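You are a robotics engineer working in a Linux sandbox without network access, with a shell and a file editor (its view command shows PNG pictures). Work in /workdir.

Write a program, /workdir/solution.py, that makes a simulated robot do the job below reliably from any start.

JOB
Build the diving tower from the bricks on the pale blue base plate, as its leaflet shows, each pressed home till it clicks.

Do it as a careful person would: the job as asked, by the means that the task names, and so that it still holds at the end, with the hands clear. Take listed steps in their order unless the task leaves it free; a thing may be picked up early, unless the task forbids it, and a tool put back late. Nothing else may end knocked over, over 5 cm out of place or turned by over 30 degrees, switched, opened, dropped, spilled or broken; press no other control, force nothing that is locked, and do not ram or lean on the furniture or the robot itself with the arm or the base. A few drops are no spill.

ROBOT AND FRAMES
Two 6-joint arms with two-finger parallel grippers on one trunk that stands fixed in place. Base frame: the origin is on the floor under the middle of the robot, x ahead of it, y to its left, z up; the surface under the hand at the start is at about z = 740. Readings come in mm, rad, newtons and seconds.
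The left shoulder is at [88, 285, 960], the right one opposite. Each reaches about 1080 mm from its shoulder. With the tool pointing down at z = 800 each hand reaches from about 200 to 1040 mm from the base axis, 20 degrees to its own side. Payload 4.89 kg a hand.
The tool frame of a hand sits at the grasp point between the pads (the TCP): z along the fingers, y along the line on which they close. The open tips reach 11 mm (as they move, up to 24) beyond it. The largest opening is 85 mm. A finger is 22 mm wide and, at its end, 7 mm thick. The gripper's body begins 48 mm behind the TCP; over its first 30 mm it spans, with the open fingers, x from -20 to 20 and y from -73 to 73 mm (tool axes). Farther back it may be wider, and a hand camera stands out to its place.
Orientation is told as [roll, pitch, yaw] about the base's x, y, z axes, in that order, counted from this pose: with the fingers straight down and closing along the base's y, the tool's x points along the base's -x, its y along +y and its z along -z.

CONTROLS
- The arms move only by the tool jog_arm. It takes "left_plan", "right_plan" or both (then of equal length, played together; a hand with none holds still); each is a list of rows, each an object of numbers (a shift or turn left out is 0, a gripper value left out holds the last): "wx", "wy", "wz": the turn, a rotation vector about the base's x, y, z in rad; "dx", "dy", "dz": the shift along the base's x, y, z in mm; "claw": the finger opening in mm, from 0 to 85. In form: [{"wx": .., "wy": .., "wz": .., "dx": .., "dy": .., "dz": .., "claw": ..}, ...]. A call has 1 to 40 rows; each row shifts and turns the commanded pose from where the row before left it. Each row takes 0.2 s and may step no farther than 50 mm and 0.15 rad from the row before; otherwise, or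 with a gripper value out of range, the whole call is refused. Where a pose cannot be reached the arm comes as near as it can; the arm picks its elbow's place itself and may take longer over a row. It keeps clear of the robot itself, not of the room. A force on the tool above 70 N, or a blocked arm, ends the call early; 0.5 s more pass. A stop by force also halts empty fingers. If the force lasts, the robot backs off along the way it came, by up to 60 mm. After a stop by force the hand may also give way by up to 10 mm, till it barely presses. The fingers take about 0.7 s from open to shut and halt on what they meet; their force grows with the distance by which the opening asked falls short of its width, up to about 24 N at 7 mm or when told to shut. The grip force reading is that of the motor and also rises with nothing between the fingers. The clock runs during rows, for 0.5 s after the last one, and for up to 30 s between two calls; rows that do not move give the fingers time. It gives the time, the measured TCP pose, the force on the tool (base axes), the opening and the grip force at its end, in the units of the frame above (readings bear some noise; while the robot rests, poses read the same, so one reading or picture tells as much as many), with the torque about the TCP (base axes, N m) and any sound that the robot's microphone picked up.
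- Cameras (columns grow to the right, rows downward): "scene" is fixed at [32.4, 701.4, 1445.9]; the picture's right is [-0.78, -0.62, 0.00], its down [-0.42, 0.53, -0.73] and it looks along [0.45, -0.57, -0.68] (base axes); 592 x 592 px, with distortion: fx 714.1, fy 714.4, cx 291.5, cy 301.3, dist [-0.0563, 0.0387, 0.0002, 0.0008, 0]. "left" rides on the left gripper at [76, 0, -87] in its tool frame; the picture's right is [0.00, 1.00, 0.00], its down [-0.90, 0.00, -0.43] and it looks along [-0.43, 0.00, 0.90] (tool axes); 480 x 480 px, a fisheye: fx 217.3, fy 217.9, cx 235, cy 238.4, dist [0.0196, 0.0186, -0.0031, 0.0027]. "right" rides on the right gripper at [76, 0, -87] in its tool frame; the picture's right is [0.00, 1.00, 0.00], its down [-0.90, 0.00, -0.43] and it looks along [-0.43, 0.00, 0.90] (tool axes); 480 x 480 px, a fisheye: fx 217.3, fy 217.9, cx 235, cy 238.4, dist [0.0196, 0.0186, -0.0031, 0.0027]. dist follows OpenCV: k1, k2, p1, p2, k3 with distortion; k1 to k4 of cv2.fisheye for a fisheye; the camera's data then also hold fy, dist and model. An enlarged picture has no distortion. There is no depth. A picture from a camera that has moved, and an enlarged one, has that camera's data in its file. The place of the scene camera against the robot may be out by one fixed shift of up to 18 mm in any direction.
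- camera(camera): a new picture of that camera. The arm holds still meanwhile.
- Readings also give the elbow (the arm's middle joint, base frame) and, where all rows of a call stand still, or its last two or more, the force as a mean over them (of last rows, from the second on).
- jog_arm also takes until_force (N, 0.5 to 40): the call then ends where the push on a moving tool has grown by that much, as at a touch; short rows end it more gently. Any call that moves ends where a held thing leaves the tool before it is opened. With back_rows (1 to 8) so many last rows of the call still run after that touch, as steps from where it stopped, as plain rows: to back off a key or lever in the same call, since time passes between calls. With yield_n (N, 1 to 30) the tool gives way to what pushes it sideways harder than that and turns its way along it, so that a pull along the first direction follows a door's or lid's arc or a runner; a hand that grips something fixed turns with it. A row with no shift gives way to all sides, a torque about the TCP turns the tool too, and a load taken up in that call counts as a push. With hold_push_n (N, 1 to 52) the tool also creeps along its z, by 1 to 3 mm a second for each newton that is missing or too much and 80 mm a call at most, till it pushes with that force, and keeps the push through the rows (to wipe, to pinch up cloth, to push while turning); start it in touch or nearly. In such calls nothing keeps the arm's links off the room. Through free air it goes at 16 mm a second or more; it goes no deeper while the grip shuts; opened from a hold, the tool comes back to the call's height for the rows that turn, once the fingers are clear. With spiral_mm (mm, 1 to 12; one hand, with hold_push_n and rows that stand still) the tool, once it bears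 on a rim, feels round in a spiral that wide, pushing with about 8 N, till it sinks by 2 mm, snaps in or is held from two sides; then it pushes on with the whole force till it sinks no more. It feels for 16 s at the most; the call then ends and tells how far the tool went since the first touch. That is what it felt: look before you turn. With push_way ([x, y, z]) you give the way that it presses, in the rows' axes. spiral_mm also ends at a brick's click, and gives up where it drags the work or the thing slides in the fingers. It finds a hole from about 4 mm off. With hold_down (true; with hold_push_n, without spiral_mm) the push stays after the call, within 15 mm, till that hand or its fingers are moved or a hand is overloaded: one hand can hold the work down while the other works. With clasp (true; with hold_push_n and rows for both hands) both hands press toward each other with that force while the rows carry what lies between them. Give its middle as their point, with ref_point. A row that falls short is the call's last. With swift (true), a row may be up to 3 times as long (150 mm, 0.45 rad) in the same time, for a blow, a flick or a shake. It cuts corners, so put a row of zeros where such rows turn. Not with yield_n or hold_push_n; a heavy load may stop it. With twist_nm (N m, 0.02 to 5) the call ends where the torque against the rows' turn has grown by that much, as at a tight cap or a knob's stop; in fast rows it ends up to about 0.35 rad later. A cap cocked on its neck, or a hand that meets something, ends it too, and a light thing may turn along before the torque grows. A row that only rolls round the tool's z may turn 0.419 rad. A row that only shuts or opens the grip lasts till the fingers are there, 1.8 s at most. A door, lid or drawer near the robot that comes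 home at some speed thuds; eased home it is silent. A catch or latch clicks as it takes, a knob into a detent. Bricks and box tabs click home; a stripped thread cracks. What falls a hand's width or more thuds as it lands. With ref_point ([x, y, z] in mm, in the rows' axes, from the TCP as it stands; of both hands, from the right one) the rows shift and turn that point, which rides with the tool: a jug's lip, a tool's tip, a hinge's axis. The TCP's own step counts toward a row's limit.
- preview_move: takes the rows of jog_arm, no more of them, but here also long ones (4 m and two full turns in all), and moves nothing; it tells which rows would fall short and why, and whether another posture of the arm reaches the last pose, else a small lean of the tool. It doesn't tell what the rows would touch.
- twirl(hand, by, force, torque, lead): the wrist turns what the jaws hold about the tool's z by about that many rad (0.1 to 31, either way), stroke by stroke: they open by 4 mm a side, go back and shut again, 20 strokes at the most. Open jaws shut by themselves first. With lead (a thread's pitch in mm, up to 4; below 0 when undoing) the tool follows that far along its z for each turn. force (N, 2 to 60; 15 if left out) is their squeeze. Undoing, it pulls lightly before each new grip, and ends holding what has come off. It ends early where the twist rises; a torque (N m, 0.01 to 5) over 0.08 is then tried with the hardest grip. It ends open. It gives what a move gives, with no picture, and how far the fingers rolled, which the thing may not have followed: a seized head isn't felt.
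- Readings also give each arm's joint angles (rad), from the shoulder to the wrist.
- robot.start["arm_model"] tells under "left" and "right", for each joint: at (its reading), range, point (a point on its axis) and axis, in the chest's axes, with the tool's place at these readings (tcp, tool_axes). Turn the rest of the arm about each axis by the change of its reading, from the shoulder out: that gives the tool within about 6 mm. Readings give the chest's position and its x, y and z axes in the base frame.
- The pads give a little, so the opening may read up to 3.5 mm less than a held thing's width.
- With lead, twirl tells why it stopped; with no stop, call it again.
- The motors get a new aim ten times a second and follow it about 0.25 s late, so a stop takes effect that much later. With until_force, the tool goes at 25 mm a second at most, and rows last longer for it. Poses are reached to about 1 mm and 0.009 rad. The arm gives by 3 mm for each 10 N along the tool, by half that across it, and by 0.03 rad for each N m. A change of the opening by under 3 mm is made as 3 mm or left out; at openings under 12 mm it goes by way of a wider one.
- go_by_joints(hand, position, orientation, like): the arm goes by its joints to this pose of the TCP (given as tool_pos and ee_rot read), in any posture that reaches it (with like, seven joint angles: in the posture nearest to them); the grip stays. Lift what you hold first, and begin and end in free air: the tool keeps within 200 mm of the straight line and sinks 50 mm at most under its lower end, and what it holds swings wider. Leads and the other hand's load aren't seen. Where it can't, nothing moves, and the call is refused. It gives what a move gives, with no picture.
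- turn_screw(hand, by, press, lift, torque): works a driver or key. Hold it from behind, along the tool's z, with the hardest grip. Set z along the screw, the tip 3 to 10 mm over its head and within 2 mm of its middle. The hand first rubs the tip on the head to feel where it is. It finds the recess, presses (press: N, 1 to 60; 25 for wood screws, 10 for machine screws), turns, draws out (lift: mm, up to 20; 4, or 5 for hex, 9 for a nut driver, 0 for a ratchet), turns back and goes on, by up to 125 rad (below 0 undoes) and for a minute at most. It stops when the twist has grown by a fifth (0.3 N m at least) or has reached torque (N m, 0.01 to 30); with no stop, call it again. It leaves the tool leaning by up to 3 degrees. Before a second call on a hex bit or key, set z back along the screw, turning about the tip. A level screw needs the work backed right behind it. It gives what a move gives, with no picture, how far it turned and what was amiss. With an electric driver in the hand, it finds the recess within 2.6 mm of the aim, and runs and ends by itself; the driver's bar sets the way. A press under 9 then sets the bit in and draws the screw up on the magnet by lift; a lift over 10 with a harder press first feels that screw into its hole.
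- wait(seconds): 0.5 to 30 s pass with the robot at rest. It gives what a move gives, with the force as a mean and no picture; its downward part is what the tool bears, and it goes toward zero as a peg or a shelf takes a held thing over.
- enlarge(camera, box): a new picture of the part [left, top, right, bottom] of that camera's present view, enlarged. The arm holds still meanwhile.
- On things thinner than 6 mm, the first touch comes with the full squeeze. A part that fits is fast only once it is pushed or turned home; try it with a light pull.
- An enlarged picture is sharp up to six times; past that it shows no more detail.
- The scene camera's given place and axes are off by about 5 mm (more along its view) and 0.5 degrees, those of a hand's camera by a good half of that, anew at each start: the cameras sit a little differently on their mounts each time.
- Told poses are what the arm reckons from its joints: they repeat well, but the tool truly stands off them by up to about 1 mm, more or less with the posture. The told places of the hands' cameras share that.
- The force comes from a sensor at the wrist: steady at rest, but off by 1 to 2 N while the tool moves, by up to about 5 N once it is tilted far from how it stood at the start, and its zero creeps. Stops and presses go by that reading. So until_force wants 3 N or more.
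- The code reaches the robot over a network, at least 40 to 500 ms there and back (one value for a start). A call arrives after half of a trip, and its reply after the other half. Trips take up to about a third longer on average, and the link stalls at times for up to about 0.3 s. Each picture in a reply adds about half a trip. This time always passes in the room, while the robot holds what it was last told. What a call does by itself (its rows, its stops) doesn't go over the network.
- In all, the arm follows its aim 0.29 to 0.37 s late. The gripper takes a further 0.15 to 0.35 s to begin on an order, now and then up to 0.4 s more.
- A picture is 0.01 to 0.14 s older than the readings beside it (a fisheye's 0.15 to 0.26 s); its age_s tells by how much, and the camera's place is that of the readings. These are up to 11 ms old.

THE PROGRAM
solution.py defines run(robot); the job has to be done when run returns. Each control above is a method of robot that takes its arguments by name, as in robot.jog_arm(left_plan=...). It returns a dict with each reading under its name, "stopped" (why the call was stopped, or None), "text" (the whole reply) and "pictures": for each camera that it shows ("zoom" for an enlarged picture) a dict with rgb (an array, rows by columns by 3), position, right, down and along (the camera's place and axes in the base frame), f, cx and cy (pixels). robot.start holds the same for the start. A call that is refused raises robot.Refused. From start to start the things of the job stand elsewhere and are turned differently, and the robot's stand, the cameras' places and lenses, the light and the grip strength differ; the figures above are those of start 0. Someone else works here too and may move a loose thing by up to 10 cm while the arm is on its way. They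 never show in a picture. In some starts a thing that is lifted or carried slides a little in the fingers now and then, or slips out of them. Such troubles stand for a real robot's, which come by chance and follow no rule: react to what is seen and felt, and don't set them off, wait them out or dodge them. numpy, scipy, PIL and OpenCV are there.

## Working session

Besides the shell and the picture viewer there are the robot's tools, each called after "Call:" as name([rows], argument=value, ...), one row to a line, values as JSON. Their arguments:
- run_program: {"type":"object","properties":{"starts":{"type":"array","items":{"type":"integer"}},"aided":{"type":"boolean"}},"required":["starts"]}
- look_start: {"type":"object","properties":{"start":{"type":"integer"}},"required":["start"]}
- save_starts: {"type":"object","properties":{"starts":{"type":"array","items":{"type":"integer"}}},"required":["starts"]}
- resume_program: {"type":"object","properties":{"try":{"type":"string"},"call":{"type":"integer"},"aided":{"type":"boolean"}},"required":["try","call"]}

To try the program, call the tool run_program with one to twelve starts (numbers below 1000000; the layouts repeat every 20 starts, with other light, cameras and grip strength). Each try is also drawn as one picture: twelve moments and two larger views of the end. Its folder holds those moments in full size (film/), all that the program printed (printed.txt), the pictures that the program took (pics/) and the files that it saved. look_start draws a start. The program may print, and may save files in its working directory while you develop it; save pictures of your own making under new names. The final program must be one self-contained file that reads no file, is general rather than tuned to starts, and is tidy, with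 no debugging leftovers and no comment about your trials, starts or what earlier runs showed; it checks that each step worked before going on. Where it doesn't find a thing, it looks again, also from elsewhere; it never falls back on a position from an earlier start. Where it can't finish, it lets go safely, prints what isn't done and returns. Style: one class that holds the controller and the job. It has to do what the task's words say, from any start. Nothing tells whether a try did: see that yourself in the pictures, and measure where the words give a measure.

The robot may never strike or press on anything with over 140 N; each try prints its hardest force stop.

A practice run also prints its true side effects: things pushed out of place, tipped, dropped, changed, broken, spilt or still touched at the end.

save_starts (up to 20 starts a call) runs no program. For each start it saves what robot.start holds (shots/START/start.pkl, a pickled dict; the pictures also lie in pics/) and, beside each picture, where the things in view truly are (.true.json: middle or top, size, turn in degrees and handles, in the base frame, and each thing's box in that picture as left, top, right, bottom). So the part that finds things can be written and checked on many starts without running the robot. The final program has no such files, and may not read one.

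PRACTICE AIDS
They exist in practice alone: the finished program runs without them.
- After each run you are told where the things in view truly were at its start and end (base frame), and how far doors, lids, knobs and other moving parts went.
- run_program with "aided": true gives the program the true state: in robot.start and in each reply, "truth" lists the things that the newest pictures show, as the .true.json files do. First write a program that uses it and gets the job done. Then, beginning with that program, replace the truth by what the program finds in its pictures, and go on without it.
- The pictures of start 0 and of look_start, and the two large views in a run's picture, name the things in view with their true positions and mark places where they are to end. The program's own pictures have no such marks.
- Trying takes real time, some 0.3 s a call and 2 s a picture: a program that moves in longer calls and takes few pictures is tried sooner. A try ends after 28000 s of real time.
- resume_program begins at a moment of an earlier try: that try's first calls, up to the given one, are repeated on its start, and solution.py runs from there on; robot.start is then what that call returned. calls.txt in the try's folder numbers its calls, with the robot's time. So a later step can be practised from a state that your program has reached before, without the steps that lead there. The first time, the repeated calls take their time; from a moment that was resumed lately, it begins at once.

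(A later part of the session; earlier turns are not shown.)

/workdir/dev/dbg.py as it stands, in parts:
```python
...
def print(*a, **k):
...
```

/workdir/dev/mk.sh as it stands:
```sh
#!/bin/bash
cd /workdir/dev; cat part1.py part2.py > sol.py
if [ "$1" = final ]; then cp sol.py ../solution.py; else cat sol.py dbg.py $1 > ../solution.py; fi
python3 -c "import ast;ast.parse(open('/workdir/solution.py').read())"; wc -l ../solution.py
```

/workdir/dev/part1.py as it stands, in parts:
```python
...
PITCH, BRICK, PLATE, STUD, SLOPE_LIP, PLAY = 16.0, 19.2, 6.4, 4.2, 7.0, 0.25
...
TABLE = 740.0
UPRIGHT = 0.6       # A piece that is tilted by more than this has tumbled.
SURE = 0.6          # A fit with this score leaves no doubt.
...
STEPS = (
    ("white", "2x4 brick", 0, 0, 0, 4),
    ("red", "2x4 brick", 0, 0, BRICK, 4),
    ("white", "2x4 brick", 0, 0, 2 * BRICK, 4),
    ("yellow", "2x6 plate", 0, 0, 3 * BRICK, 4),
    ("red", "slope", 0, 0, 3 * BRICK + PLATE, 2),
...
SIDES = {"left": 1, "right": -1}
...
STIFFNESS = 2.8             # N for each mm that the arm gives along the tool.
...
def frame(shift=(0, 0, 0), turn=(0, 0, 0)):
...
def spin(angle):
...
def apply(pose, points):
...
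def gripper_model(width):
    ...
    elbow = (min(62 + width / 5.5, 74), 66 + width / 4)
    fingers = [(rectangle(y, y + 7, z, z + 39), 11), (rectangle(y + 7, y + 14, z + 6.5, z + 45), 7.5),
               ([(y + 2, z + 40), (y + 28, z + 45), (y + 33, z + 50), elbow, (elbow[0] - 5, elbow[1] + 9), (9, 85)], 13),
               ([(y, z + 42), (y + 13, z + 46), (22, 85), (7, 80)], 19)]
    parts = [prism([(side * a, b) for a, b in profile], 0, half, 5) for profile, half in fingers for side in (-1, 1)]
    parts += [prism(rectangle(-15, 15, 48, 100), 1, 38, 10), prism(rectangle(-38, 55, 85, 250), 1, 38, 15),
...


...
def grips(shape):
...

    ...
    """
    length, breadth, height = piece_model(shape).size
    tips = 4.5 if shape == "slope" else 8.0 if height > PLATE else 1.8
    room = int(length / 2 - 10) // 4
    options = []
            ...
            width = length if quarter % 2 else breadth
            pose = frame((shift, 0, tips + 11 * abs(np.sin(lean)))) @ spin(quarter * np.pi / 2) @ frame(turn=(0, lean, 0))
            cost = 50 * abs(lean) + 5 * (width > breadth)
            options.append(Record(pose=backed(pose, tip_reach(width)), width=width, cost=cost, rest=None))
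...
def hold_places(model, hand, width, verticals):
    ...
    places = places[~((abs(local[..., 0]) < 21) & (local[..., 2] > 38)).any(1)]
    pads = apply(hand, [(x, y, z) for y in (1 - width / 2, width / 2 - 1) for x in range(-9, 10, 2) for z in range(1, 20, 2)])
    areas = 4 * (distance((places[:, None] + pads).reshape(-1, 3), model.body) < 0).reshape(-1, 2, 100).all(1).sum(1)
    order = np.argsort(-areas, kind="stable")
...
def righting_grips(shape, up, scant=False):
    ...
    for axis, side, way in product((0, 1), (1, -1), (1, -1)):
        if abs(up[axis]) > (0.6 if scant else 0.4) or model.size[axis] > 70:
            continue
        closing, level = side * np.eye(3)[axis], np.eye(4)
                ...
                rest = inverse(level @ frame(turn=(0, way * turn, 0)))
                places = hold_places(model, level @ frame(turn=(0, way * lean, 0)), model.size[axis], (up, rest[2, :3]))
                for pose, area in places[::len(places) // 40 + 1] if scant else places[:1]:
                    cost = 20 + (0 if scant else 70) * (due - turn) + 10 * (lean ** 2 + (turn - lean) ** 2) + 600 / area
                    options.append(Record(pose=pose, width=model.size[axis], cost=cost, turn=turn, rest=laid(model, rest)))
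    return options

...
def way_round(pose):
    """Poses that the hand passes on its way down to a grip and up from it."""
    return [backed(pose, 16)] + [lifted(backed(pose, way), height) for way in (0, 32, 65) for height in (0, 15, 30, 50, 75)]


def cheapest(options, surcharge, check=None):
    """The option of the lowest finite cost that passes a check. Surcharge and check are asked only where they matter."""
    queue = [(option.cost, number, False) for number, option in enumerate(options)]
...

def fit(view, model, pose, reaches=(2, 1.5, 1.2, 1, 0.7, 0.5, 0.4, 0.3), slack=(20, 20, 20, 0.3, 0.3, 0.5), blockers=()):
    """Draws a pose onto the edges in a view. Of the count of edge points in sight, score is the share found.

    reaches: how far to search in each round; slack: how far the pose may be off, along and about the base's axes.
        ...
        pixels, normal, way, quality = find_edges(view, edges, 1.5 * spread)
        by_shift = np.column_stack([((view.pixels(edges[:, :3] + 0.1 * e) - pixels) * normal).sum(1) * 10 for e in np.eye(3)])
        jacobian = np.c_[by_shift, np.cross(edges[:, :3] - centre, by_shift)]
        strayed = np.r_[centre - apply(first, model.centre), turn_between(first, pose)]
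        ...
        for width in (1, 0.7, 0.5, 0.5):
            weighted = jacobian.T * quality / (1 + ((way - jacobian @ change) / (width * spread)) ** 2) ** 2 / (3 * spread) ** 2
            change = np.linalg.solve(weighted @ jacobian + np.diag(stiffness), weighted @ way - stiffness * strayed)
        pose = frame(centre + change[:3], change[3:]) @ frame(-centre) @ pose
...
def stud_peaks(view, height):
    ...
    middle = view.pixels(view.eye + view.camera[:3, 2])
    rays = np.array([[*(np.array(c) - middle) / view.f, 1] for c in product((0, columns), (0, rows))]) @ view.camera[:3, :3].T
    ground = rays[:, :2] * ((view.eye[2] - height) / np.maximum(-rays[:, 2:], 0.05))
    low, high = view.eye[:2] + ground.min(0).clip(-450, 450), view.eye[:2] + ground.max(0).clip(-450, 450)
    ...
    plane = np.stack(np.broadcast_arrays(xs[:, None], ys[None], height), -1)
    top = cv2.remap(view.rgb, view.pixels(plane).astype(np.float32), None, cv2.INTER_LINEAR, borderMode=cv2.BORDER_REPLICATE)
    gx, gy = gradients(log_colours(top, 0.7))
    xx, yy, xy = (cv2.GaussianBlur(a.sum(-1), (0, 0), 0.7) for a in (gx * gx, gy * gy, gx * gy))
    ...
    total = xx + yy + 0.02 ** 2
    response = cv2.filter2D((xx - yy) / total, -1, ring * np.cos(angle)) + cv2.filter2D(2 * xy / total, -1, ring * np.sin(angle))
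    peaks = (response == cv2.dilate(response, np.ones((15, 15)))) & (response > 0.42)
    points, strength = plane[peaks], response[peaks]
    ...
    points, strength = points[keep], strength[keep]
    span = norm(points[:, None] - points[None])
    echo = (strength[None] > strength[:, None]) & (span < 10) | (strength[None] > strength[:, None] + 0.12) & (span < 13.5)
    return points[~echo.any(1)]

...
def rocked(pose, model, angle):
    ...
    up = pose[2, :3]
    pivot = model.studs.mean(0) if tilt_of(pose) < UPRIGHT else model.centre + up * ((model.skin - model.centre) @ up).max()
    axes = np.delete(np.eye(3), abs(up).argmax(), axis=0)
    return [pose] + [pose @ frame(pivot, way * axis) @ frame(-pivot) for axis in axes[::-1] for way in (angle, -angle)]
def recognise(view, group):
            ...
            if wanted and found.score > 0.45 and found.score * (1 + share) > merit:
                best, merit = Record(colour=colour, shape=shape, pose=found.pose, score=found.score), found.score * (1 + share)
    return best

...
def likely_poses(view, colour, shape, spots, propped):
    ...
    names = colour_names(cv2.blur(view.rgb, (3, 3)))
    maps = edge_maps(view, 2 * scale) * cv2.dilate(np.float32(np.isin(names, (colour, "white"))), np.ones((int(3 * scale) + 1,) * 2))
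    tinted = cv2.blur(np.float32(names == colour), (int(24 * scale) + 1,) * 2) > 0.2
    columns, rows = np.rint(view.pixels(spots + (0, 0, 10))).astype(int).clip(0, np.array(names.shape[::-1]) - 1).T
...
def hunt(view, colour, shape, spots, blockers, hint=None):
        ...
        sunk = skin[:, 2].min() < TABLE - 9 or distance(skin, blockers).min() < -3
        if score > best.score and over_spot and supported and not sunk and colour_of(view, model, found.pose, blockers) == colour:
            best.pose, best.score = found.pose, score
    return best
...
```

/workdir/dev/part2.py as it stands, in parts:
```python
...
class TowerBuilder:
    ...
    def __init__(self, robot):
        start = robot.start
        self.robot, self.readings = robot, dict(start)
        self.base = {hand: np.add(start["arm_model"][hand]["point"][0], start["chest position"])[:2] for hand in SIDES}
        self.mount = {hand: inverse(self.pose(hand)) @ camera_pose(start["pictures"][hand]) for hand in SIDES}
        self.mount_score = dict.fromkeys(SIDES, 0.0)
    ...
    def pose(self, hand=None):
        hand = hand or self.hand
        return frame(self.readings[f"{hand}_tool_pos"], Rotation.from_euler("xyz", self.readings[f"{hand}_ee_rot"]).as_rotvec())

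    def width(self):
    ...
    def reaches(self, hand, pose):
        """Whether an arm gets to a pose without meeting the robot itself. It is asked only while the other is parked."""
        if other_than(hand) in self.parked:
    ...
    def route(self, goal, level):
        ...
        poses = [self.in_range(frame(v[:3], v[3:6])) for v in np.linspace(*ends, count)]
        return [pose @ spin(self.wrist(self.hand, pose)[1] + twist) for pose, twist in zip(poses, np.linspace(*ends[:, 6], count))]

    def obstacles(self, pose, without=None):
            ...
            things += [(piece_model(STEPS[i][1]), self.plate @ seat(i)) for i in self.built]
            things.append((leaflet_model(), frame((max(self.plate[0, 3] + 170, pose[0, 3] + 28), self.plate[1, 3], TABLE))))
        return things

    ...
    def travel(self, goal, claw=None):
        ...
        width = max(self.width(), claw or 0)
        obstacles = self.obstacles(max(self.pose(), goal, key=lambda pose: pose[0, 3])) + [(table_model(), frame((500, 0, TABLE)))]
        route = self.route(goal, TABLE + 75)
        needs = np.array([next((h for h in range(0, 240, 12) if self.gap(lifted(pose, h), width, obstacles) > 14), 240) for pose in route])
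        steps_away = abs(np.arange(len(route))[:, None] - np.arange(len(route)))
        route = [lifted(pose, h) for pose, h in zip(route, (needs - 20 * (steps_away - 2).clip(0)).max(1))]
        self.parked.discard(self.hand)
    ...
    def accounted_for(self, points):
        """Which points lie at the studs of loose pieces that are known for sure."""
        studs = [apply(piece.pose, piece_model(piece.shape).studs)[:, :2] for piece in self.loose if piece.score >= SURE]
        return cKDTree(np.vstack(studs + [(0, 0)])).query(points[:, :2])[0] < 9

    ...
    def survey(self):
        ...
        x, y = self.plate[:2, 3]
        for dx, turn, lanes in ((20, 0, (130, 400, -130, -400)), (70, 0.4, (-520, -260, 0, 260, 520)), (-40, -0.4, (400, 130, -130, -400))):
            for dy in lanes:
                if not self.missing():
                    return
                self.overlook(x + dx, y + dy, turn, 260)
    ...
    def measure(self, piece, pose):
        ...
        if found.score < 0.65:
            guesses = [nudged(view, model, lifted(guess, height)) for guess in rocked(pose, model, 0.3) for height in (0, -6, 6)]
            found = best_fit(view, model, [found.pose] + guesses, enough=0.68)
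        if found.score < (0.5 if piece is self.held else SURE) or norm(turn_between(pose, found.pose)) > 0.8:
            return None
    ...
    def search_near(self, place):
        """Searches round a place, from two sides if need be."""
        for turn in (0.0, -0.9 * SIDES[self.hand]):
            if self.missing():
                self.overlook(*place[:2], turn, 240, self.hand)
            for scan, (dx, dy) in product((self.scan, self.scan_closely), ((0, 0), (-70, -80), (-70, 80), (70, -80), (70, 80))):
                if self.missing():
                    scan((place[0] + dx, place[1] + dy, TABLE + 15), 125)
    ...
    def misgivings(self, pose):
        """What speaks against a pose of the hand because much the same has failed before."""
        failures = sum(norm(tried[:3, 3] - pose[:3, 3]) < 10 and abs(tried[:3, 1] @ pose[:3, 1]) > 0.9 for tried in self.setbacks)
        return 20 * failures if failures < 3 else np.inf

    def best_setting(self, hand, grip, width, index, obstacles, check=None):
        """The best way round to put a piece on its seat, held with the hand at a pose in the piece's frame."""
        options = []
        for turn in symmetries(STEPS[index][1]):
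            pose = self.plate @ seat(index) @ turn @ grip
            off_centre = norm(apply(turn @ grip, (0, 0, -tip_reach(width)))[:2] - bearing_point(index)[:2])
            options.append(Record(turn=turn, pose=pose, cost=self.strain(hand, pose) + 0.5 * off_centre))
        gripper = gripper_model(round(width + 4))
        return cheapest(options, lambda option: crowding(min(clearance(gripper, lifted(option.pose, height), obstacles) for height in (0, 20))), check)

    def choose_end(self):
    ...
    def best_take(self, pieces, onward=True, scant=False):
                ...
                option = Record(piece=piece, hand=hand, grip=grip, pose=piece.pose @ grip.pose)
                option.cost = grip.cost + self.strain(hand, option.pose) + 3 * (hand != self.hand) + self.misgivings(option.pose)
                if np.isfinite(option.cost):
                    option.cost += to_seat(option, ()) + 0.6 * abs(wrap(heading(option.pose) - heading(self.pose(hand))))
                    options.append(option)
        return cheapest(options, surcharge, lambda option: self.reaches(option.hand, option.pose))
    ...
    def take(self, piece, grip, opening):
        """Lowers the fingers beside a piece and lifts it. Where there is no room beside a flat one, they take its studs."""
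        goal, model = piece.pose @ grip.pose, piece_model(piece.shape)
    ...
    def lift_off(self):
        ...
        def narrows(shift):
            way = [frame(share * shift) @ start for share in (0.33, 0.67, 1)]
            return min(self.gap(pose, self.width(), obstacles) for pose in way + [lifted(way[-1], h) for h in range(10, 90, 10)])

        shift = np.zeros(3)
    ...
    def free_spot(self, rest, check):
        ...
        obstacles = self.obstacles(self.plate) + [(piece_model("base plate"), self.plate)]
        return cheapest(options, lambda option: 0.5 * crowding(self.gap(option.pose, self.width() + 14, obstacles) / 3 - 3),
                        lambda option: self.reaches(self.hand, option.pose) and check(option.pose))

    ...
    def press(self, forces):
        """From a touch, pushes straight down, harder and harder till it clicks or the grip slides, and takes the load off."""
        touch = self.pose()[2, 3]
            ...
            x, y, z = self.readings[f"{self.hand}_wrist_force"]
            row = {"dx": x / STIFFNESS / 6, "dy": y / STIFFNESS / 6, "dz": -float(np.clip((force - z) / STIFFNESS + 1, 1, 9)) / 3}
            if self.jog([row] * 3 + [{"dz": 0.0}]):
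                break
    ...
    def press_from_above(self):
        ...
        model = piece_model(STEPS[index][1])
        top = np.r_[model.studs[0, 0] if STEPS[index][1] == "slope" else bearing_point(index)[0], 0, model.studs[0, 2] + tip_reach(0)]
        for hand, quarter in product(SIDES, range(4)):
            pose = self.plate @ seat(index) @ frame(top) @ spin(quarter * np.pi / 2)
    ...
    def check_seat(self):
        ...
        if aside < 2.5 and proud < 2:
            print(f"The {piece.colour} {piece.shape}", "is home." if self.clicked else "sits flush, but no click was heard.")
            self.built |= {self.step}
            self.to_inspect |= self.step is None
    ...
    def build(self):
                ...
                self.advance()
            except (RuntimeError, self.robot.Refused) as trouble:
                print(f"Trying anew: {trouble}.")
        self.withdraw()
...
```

```bash
cd /workdir/dev; python3 - <<'E'
def edit(fn, pairs):
    s=open(fn).read()
    for a,b in pairs:
        assert s.count(a)==1,(s.count(a),a)
        s=s.replace(a,b)
    open(fn,'w').write(s)
edit('part1.py',[
("""    fingers = [(rectangle(y, y + 7, z, z + 39), 11), (rectangle(y + 7, y + 14, z + 6.5, z + 45), 7.5),
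               ([(y + 2, z + 40), (y + 28, z + 45), (y + 33, z + 50), elbow, (elbow[0] - 5, elbow[1] + 9), (9, 85)], 13),
               ([(y, z + 42), (y + 13, z + 46), (22, 85), (7, 80)], 19)]
""","""    outer_link = [(y + 2, z + 40), (y + 28, z + 45), (y + 33, z + 50), elbow, (elbow[0] - 5, elbow[1] + 9), (9, 85)]
    inner_link = [(y, z + 42), (y + 13, z + 46), (22, 85), (7, 80)]
    fingers = [(rectangle(y, y + 7, z, z + 39), 11), (rectangle(y + 7, y + 14, z + 6.5, z + 45), 7.5),
               (outer_link, 13), (inner_link, 19)]
"""),
("""            pose = frame((shift, 0, tips + 11 * abs(np.sin(lean)))) @ spin(quarter * np.pi / 2) @ frame(turn=(0, lean, 0))
""","""            height = tips + 11 * abs(np.sin(lean))
            pose = frame((shift, 0, height)) @ spin(quarter * np.pi / 2) @ frame(turn=(0, lean, 0))
"""),
("""    length, breadth, height = piece_model(shape).size
    tips = 4.5 if shape == "slope" else 8.0 if height > PLATE else 1.8
""","""    length, breadth, thickness = piece_model(shape).size
    tips = 4.5 if shape == "slope" else 8.0 if thickness > PLATE else 1.8
"""),
("""    pads = apply(hand, [(x, y, z) for y in (1 - width / 2, width / 2 - 1) for x in range(-9, 10, 2) for z in range(1, 20, 2)])
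""","""    pads = apply(hand, [(x, side * (width / 2 - 1), z)
                        for side, x, z in product((-1, 1), range(-9, 10, 2), range(1, 20, 2))])
"""),
("""                    options.append(Record(pose=pose, width=model.size[axis], cost=cost, turn=turn, rest=laid(model, rest)))
""","""                    options.append(Record(pose=pose, width=width, cost=cost, turn=turn, rest=laid(model, rest)))
"""),
("""        if abs(up[axis]) > (0.6 if scant else 0.4) or model.size[axis] > 70:
""","""        width = model.size[axis]
        if abs(up[axis]) > (0.6 if scant else 0.4) or width > 70:
"""),
("frame(turn=(0, way * lean, 0)), model.size[axis], (up, rest[2, :3]))","frame(turn=(0, way * lean, 0)), width, (up, rest[2, :3]))"),
("""    return [backed(pose, 16)] + [lifted(backed(pose, way), height) for way in (0, 32, 65) for height in (0, 15, 30, 50, 75)]
""","""    steps = product((0, 32, 65), (0, 15, 30, 50, 75))
    return [backed(pose, 16)] + [lifted(backed(pose, way), height) for way, height in steps]
"""),
("""passes a check. Surcharge and check are asked only where they matter.""","""passes a check. Surcharge and check are asked only if need be."""),
("""def fit(view, model, pose, reaches=(2, 1.5, 1.2, 1, 0.7, 0.5, 0.4, 0.3), slack=(20, 20, 20, 0.3, 0.3, 0.5), blockers=()):
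""","""def fit(view, model, pose, reaches=(2, 1.5, 1.2, 1, 0.7, 0.5, 0.4, 0.3), slack=(20, 20, 20, 0.3, 0.3, 0.5),
        blockers=()):
"""),
("""        by_shift = np.column_stack([((view.pixels(edges[:, :3] + 0.1 * e) - pixels) * normal).sum(1) * 10 for e in np.eye(3)])
""","""        by_shift = np.column_stack([((view.pixels(edges[:, :3] + 0.1 * axis) - pixels) * normal).sum(1) * 10
                                    for axis in np.eye(3)])
"""),
("""            weighted = jacobian.T * quality / (1 + ((way - jacobian @ change) / (width * spread)) ** 2) ** 2 / (3 * spread) ** 2
""","""            misses = (way - jacobian @ change) / (width * spread)
            weighted = jacobian.T * quality / (1 + misses ** 2) ** 2 / (3 * spread) ** 2
"""),
("""    rays = np.array([[*(np.array(c) - middle) / view.f, 1] for c in product((0, columns), (0, rows))]) @ view.camera[:3, :3].T
""","""    corners = np.array(list(product((0, columns), (0, rows))))
    rays = np.c_[(corners - middle) / view.f, np.ones(4)] @ view.camera[:3, :3].T
"""),
("""    top = cv2.remap(view.rgb, view.pixels(plane).astype(np.float32), None, cv2.INTER_LINEAR, borderMode=cv2.BORDER_REPLICATE)
""","""    top = cv2.remap(view.rgb, np.float32(view.pixels(plane)), None, cv2.INTER_LINEAR, borderMode=cv2.BORDER_REPLICATE)
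"""),
("""    response = cv2.filter2D((xx - yy) / total, -1, ring * np.cos(angle)) + cv2.filter2D(2 * xy / total, -1, ring * np.sin(angle))
""","""    response = (cv2.filter2D((xx - yy) / total, -1, ring * np.cos(angle))
                + cv2.filter2D(2 * xy / total, -1, ring * np.sin(angle)))
"""),
("""    span = norm(points[:, None] - points[None])
    echo = (strength[None] > strength[:, None]) & (span < 10) | (strength[None] > strength[:, None] + 0.12) & (span < 13.5)
""","""    span, weaker_by = norm(points[:, None] - points[None]), strength[None] - strength[:, None]
    echo = (weaker_by > 0) & (span < 10) | (weaker_by > 0.12) & (span < 13.5)
"""),
("""    pivot = model.studs.mean(0) if tilt_of(pose) < UPRIGHT else model.centre + up * ((model.skin - model.centre) @ up).max()
""","""    top = model.centre + up * ((model.skin - model.centre) @ up).max()
    pivot = model.studs.mean(0) if tilt_of(pose) < UPRIGHT else top
"""),
("""                best, merit = Record(colour=colour, shape=shape, pose=found.pose, score=found.score), found.score * (1 + share)
""","""                best = Record(colour=colour, shape=shape, pose=found.pose, score=found.score)
                merit = found.score * (1 + share)
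"""),
("""    maps = edge_maps(view, 2 * scale) * cv2.dilate(np.float32(np.isin(names, (colour, "white"))), np.ones((int(3 * scale) + 1,) * 2))
""","""    tint_or_glare = cv2.dilate(np.float32(np.isin(names, (colour, "white"))), np.ones((int(3 * scale) + 1,) * 2))
    maps = edge_maps(view, 2 * scale) * tint_or_glare
"""),
("""        if score > best.score and over_spot and supported and not sunk and colour_of(view, model, found.pose, blockers) == colour:
""","""        possible = over_spot and supported and not sunk
        if score > best.score and possible and colour_of(view, model, found.pose, blockers) == colour:
"""),
])
edit('part2.py',[
("""        return frame(self.readings[f"{hand}_tool_pos"], Rotation.from_euler("xyz", self.readings[f"{hand}_ee_rot"]).as_rotvec())
""","""        turn = Rotation.from_euler("xyz", self.readings[f"{hand}_ee_rot"]).as_rotvec()
        return frame(self.readings[f"{hand}_tool_pos"], turn)
"""),
("without meeting the robot itself. It is asked only while the other is parked.","without meeting the robot itself; asked only while the other is parked."),
("""        return [pose @ spin(self.wrist(self.hand, pose)[1] + twist) for pose, twist in zip(poses, np.linspace(*ends[:, 6], count))]
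""","""        twists = np.linspace(*ends[:, 6], count)
        return [pose @ spin(self.wrist(self.hand, pose)[1] + twist) for pose, twist in zip(poses, twists)]
"""),
("""            things.append((leaflet_model(), frame((max(self.plate[0, 3] + 170, pose[0, 3] + 28), self.plate[1, 3], TABLE))))
""","""            foot = max(self.plate[0, 3] + 170, pose[0, 3] + 28)
            things.append((leaflet_model(), frame((foot, self.plate[1, 3], TABLE))))
"""),
("""        obstacles = self.obstacles(max(self.pose(), goal, key=lambda pose: pose[0, 3])) + [(table_model(), frame((500, 0, TABLE)))]
""","""        farthest = max(self.pose(), goal, key=lambda pose: pose[0, 3])
        obstacles = self.obstacles(farthest) + [(table_model(), frame((500, 0, TABLE)))]
"""),
("""        needs = np.array([next((h for h in range(0, 240, 12) if self.gap(lifted(pose, h), width, obstacles) > 14), 240) for pose in route])
""","""        needs = np.array([next((h for h in range(0, 240, 12) if self.gap(lifted(pose, h), width, obstacles) > 14), 240)
                          for pose in route])
"""),
("""        studs = [apply(piece.pose, piece_model(piece.shape).studs)[:, :2] for piece in self.loose if piece.score >= SURE]
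""","""        known = [piece for piece in self.loose if piece.score >= SURE]
        studs = [apply(piece.pose, piece_model(piece.shape).studs)[:, :2] for piece in known]
"""),
("""        for dx, turn, lanes in ((20, 0, (130, 400, -130, -400)), (70, 0.4, (-520, -260, 0, 260, 520)), (-40, -0.4, (400, 130, -130, -400))):
""","""        for dx, turn, lanes in ((20, 0, (130, 400, -130, -400)),
                                (70, 0.4, (-520, -260, 0, 260, 520)),
                                (-40, -0.4, (400, 130, -130, -400))):
"""),
("""            guesses = [nudged(view, model, lifted(guess, height)) for guess in rocked(pose, model, 0.3) for height in (0, -6, 6)]
""","""            guesses = [nudged(view, model, lifted(guess, height))
                       for guess, height in product(rocked(pose, model, 0.3), (0, -6, 6))]
"""),
("""        for turn in (0.0, -0.9 * SIDES[self.hand]):
            if self.missing():
                self.overlook(*place[:2], turn, 240, self.hand)
            for scan, (dx, dy) in product((self.scan, self.scan_closely), ((0, 0), (-70, -80), (-70, 80), (70, -80), (70, 80))):
""","""        windows = ((0, 0), (-70, -80), (-70, 80), (70, -80), (70, 80))
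        for turn in (0.0, -0.9 * SIDES[self.hand]):
            if self.missing():
                self.overlook(*place[:2], turn, 240, self.hand)
            for scan, (dx, dy) in product((self.scan, self.scan_closely), windows):
"""),
("""        failures = sum(norm(tried[:3, 3] - pose[:3, 3]) < 10 and abs(tried[:3, 1] @ pose[:3, 1]) > 0.9 for tried in self.setbacks)
""","""        failures = sum(norm(tried[:3, 3] - pose[:3, 3]) < 10 and abs(tried[:3, 1] @ pose[:3, 1]) > 0.9
                       for tried in self.setbacks)
"""),
("""        gripper = gripper_model(round(width + 4))
        return cheapest(options, lambda option: crowding(min(clearance(gripper, lifted(option.pose, height), obstacles) for height in (0, 20))), check)
""","""        return cheapest(options, surcharge, check)
"""),
("""held with the hand at a pose in the piece's frame.\"\"\"
        options = []
""","""held with the hand at a pose in the piece's frame.\"\"\"
        def surcharge(option):
            gripper = gripper_model(round(width + 4))
            return crowding(min(clearance(gripper, lifted(option.pose, height), obstacles) for height in (0, 20)))

        options = []
"""),
("""                option.cost = grip.cost + self.strain(hand, option.pose) + 3 * (hand != self.hand) + self.misgivings(option.pose)
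                if np.isfinite(option.cost):
                    option.cost += to_seat(option, ()) + 0.6 * abs(wrap(heading(option.pose) - heading(self.pose(hand))))
""","""                option.cost = grip.cost + self.strain(hand, option.pose) + self.misgivings(option.pose)
                if np.isfinite(option.cost):
                    turn = abs(wrap(heading(option.pose) - heading(self.pose(hand))))
                    option.cost += to_seat(option, ()) + 0.6 * turn + 3 * (hand != self.hand)
"""),
("Lowers the fingers beside a piece and lifts it. Where there is no room beside a flat one, they take its studs.","Lowers the fingers beside a piece and lifts it. With no room beside a flat one, they take its studs."),
("""            return min(self.gap(pose, self.width(), obstacles) for pose in way + [lifted(way[-1], h) for h in range(10, 90, 10)])
""","""            way += [lifted(way[-1], height) for height in range(10, 90, 10)]
            return min(self.gap(pose, self.width(), obstacles) for pose in way)
"""),
("""        return cheapest(options, lambda option: 0.5 * crowding(self.gap(option.pose, self.width() + 14, obstacles) / 3 - 3),
""","""        width = self.width() + 14
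        return cheapest(options, lambda option: 0.5 * crowding(self.gap(option.pose, width, obstacles) / 3 - 3),
"""),
("From a touch, pushes straight down, harder and harder till it clicks or the grip slides, and takes the load off.","From a touch, pushes down harder and harder till it clicks or the grip slides, and takes the load off."),
("""            row = {"dx": x / STIFFNESS / 6, "dy": y / STIFFNESS / 6, "dz": -float(np.clip((force - z) / STIFFNESS + 1, 1, 9)) / 3}
""","""            depth = float(np.clip((force - z) / STIFFNESS + 1, 1, 9))
            row = {"dx": x / STIFFNESS / 6, "dy": y / STIFFNESS / 6, "dz": -depth / 3}
"""),
("""        top = np.r_[model.studs[0, 0] if STEPS[index][1] == "slope" else bearing_point(index)[0], 0, model.studs[0, 2] + tip_reach(0)]
""","""        along = model.studs[0, 0] if STEPS[index][1] == "slope" else bearing_point(index)[0]
        top = (along, 0, model.studs[0, 2] + tip_reach(0))
"""),
("""            print(f"The {piece.colour} {piece.shape}", "is home." if self.clicked else "sits flush, but no click was heard.")
""","""            verdict = "is home" if self.clicked else "sits flush, but no click was heard"
            print(f"The {piece.colour} {piece.shape} {verdict}.")
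"""),
("""            except (RuntimeError, self.robot.Refused) as trouble:
                print(f"Trying anew""","""            except self.troubles as trouble:
                print(f"Trying anew"""),
("""            except (RuntimeError, self.robot.Refused) as trouble:
                print(f"On the way""","""            except self.troubles as trouble:
                print(f"On the way"""),
("""        self.robot, self.readings = robot, dict(start)
""","""        self.robot, self.readings = robot, dict(start)
        self.troubles = (RuntimeError, ValueError, cv2.error, robot.Refused)
"""),
])
E
./mk.sh final; awk 'length>120{print FILENAME": "FNR": "length}' ../solution.py; grep -c "" ../solution.py; grep -n -i "truth\|open(\|debug\|trial\|start [0-9]" ../solution.py; python3 t29.py; python3 - <<'E'
import sys; sys.path.insert(0,'/workdir/dev')
import importlib.util, numpy as np, vw, sol as S
src=open('/workdir/dev/part1_v5.py').read(); O=type(sys)('o'); exec(src,O.__dict__)
for sh in list(S.SHAPES)[1:]:
    a,b=S.grips(sh),O.grips(sh); assert len(a)==len(b) and all(np.allclose(x.pose,y.pose) and x.cost==y.cost and x.width==y.width for x,y in zip(a,b))
assert np.allclose(S.gripper_model(40).skin,O.gripper_model(40).skin)
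V=vw.load('022_start76')
for k in (2,4,8):
    p,q=S.stud_peaks(vw.view(S,V[k]),762),O.stud_peaks(vw.view(O,V[k]),762); assert np.allclose(p,q); print(len(p))
print(S.find_plate(vw.view(S,V[3]),frozenset()).score,O.find_plate(vw.view(O,V[3]),frozenset()).score)
E
```

```text
1676 ../solution.py
1676
021_start70 131 yellow [548.9 -47.8 773.7] h-84 t128 [-17.5  -0.6  27.2]
 plan None 0
 push ('left', '[45.4 -6.1 37.6] h-90 t0', array([-40.,  -0.,  -0.]), 8) 5
020_start70 157 yellow [556.5 -42.8 763.2] h-90 t49 [-13.2 -10.7  16.5]
 plan ('right', '[-44.6   0.   27.5] h180 t22', '[535.9   2.1 780.9] h80 t53', 133) 3
 push ('left', '[49.7 -8.2 37.6] h-90 t0', array([-40.,  -0.,  -0.]), 1) 7
77
89
15
0.8645632477929103 0.8645632477929103
```

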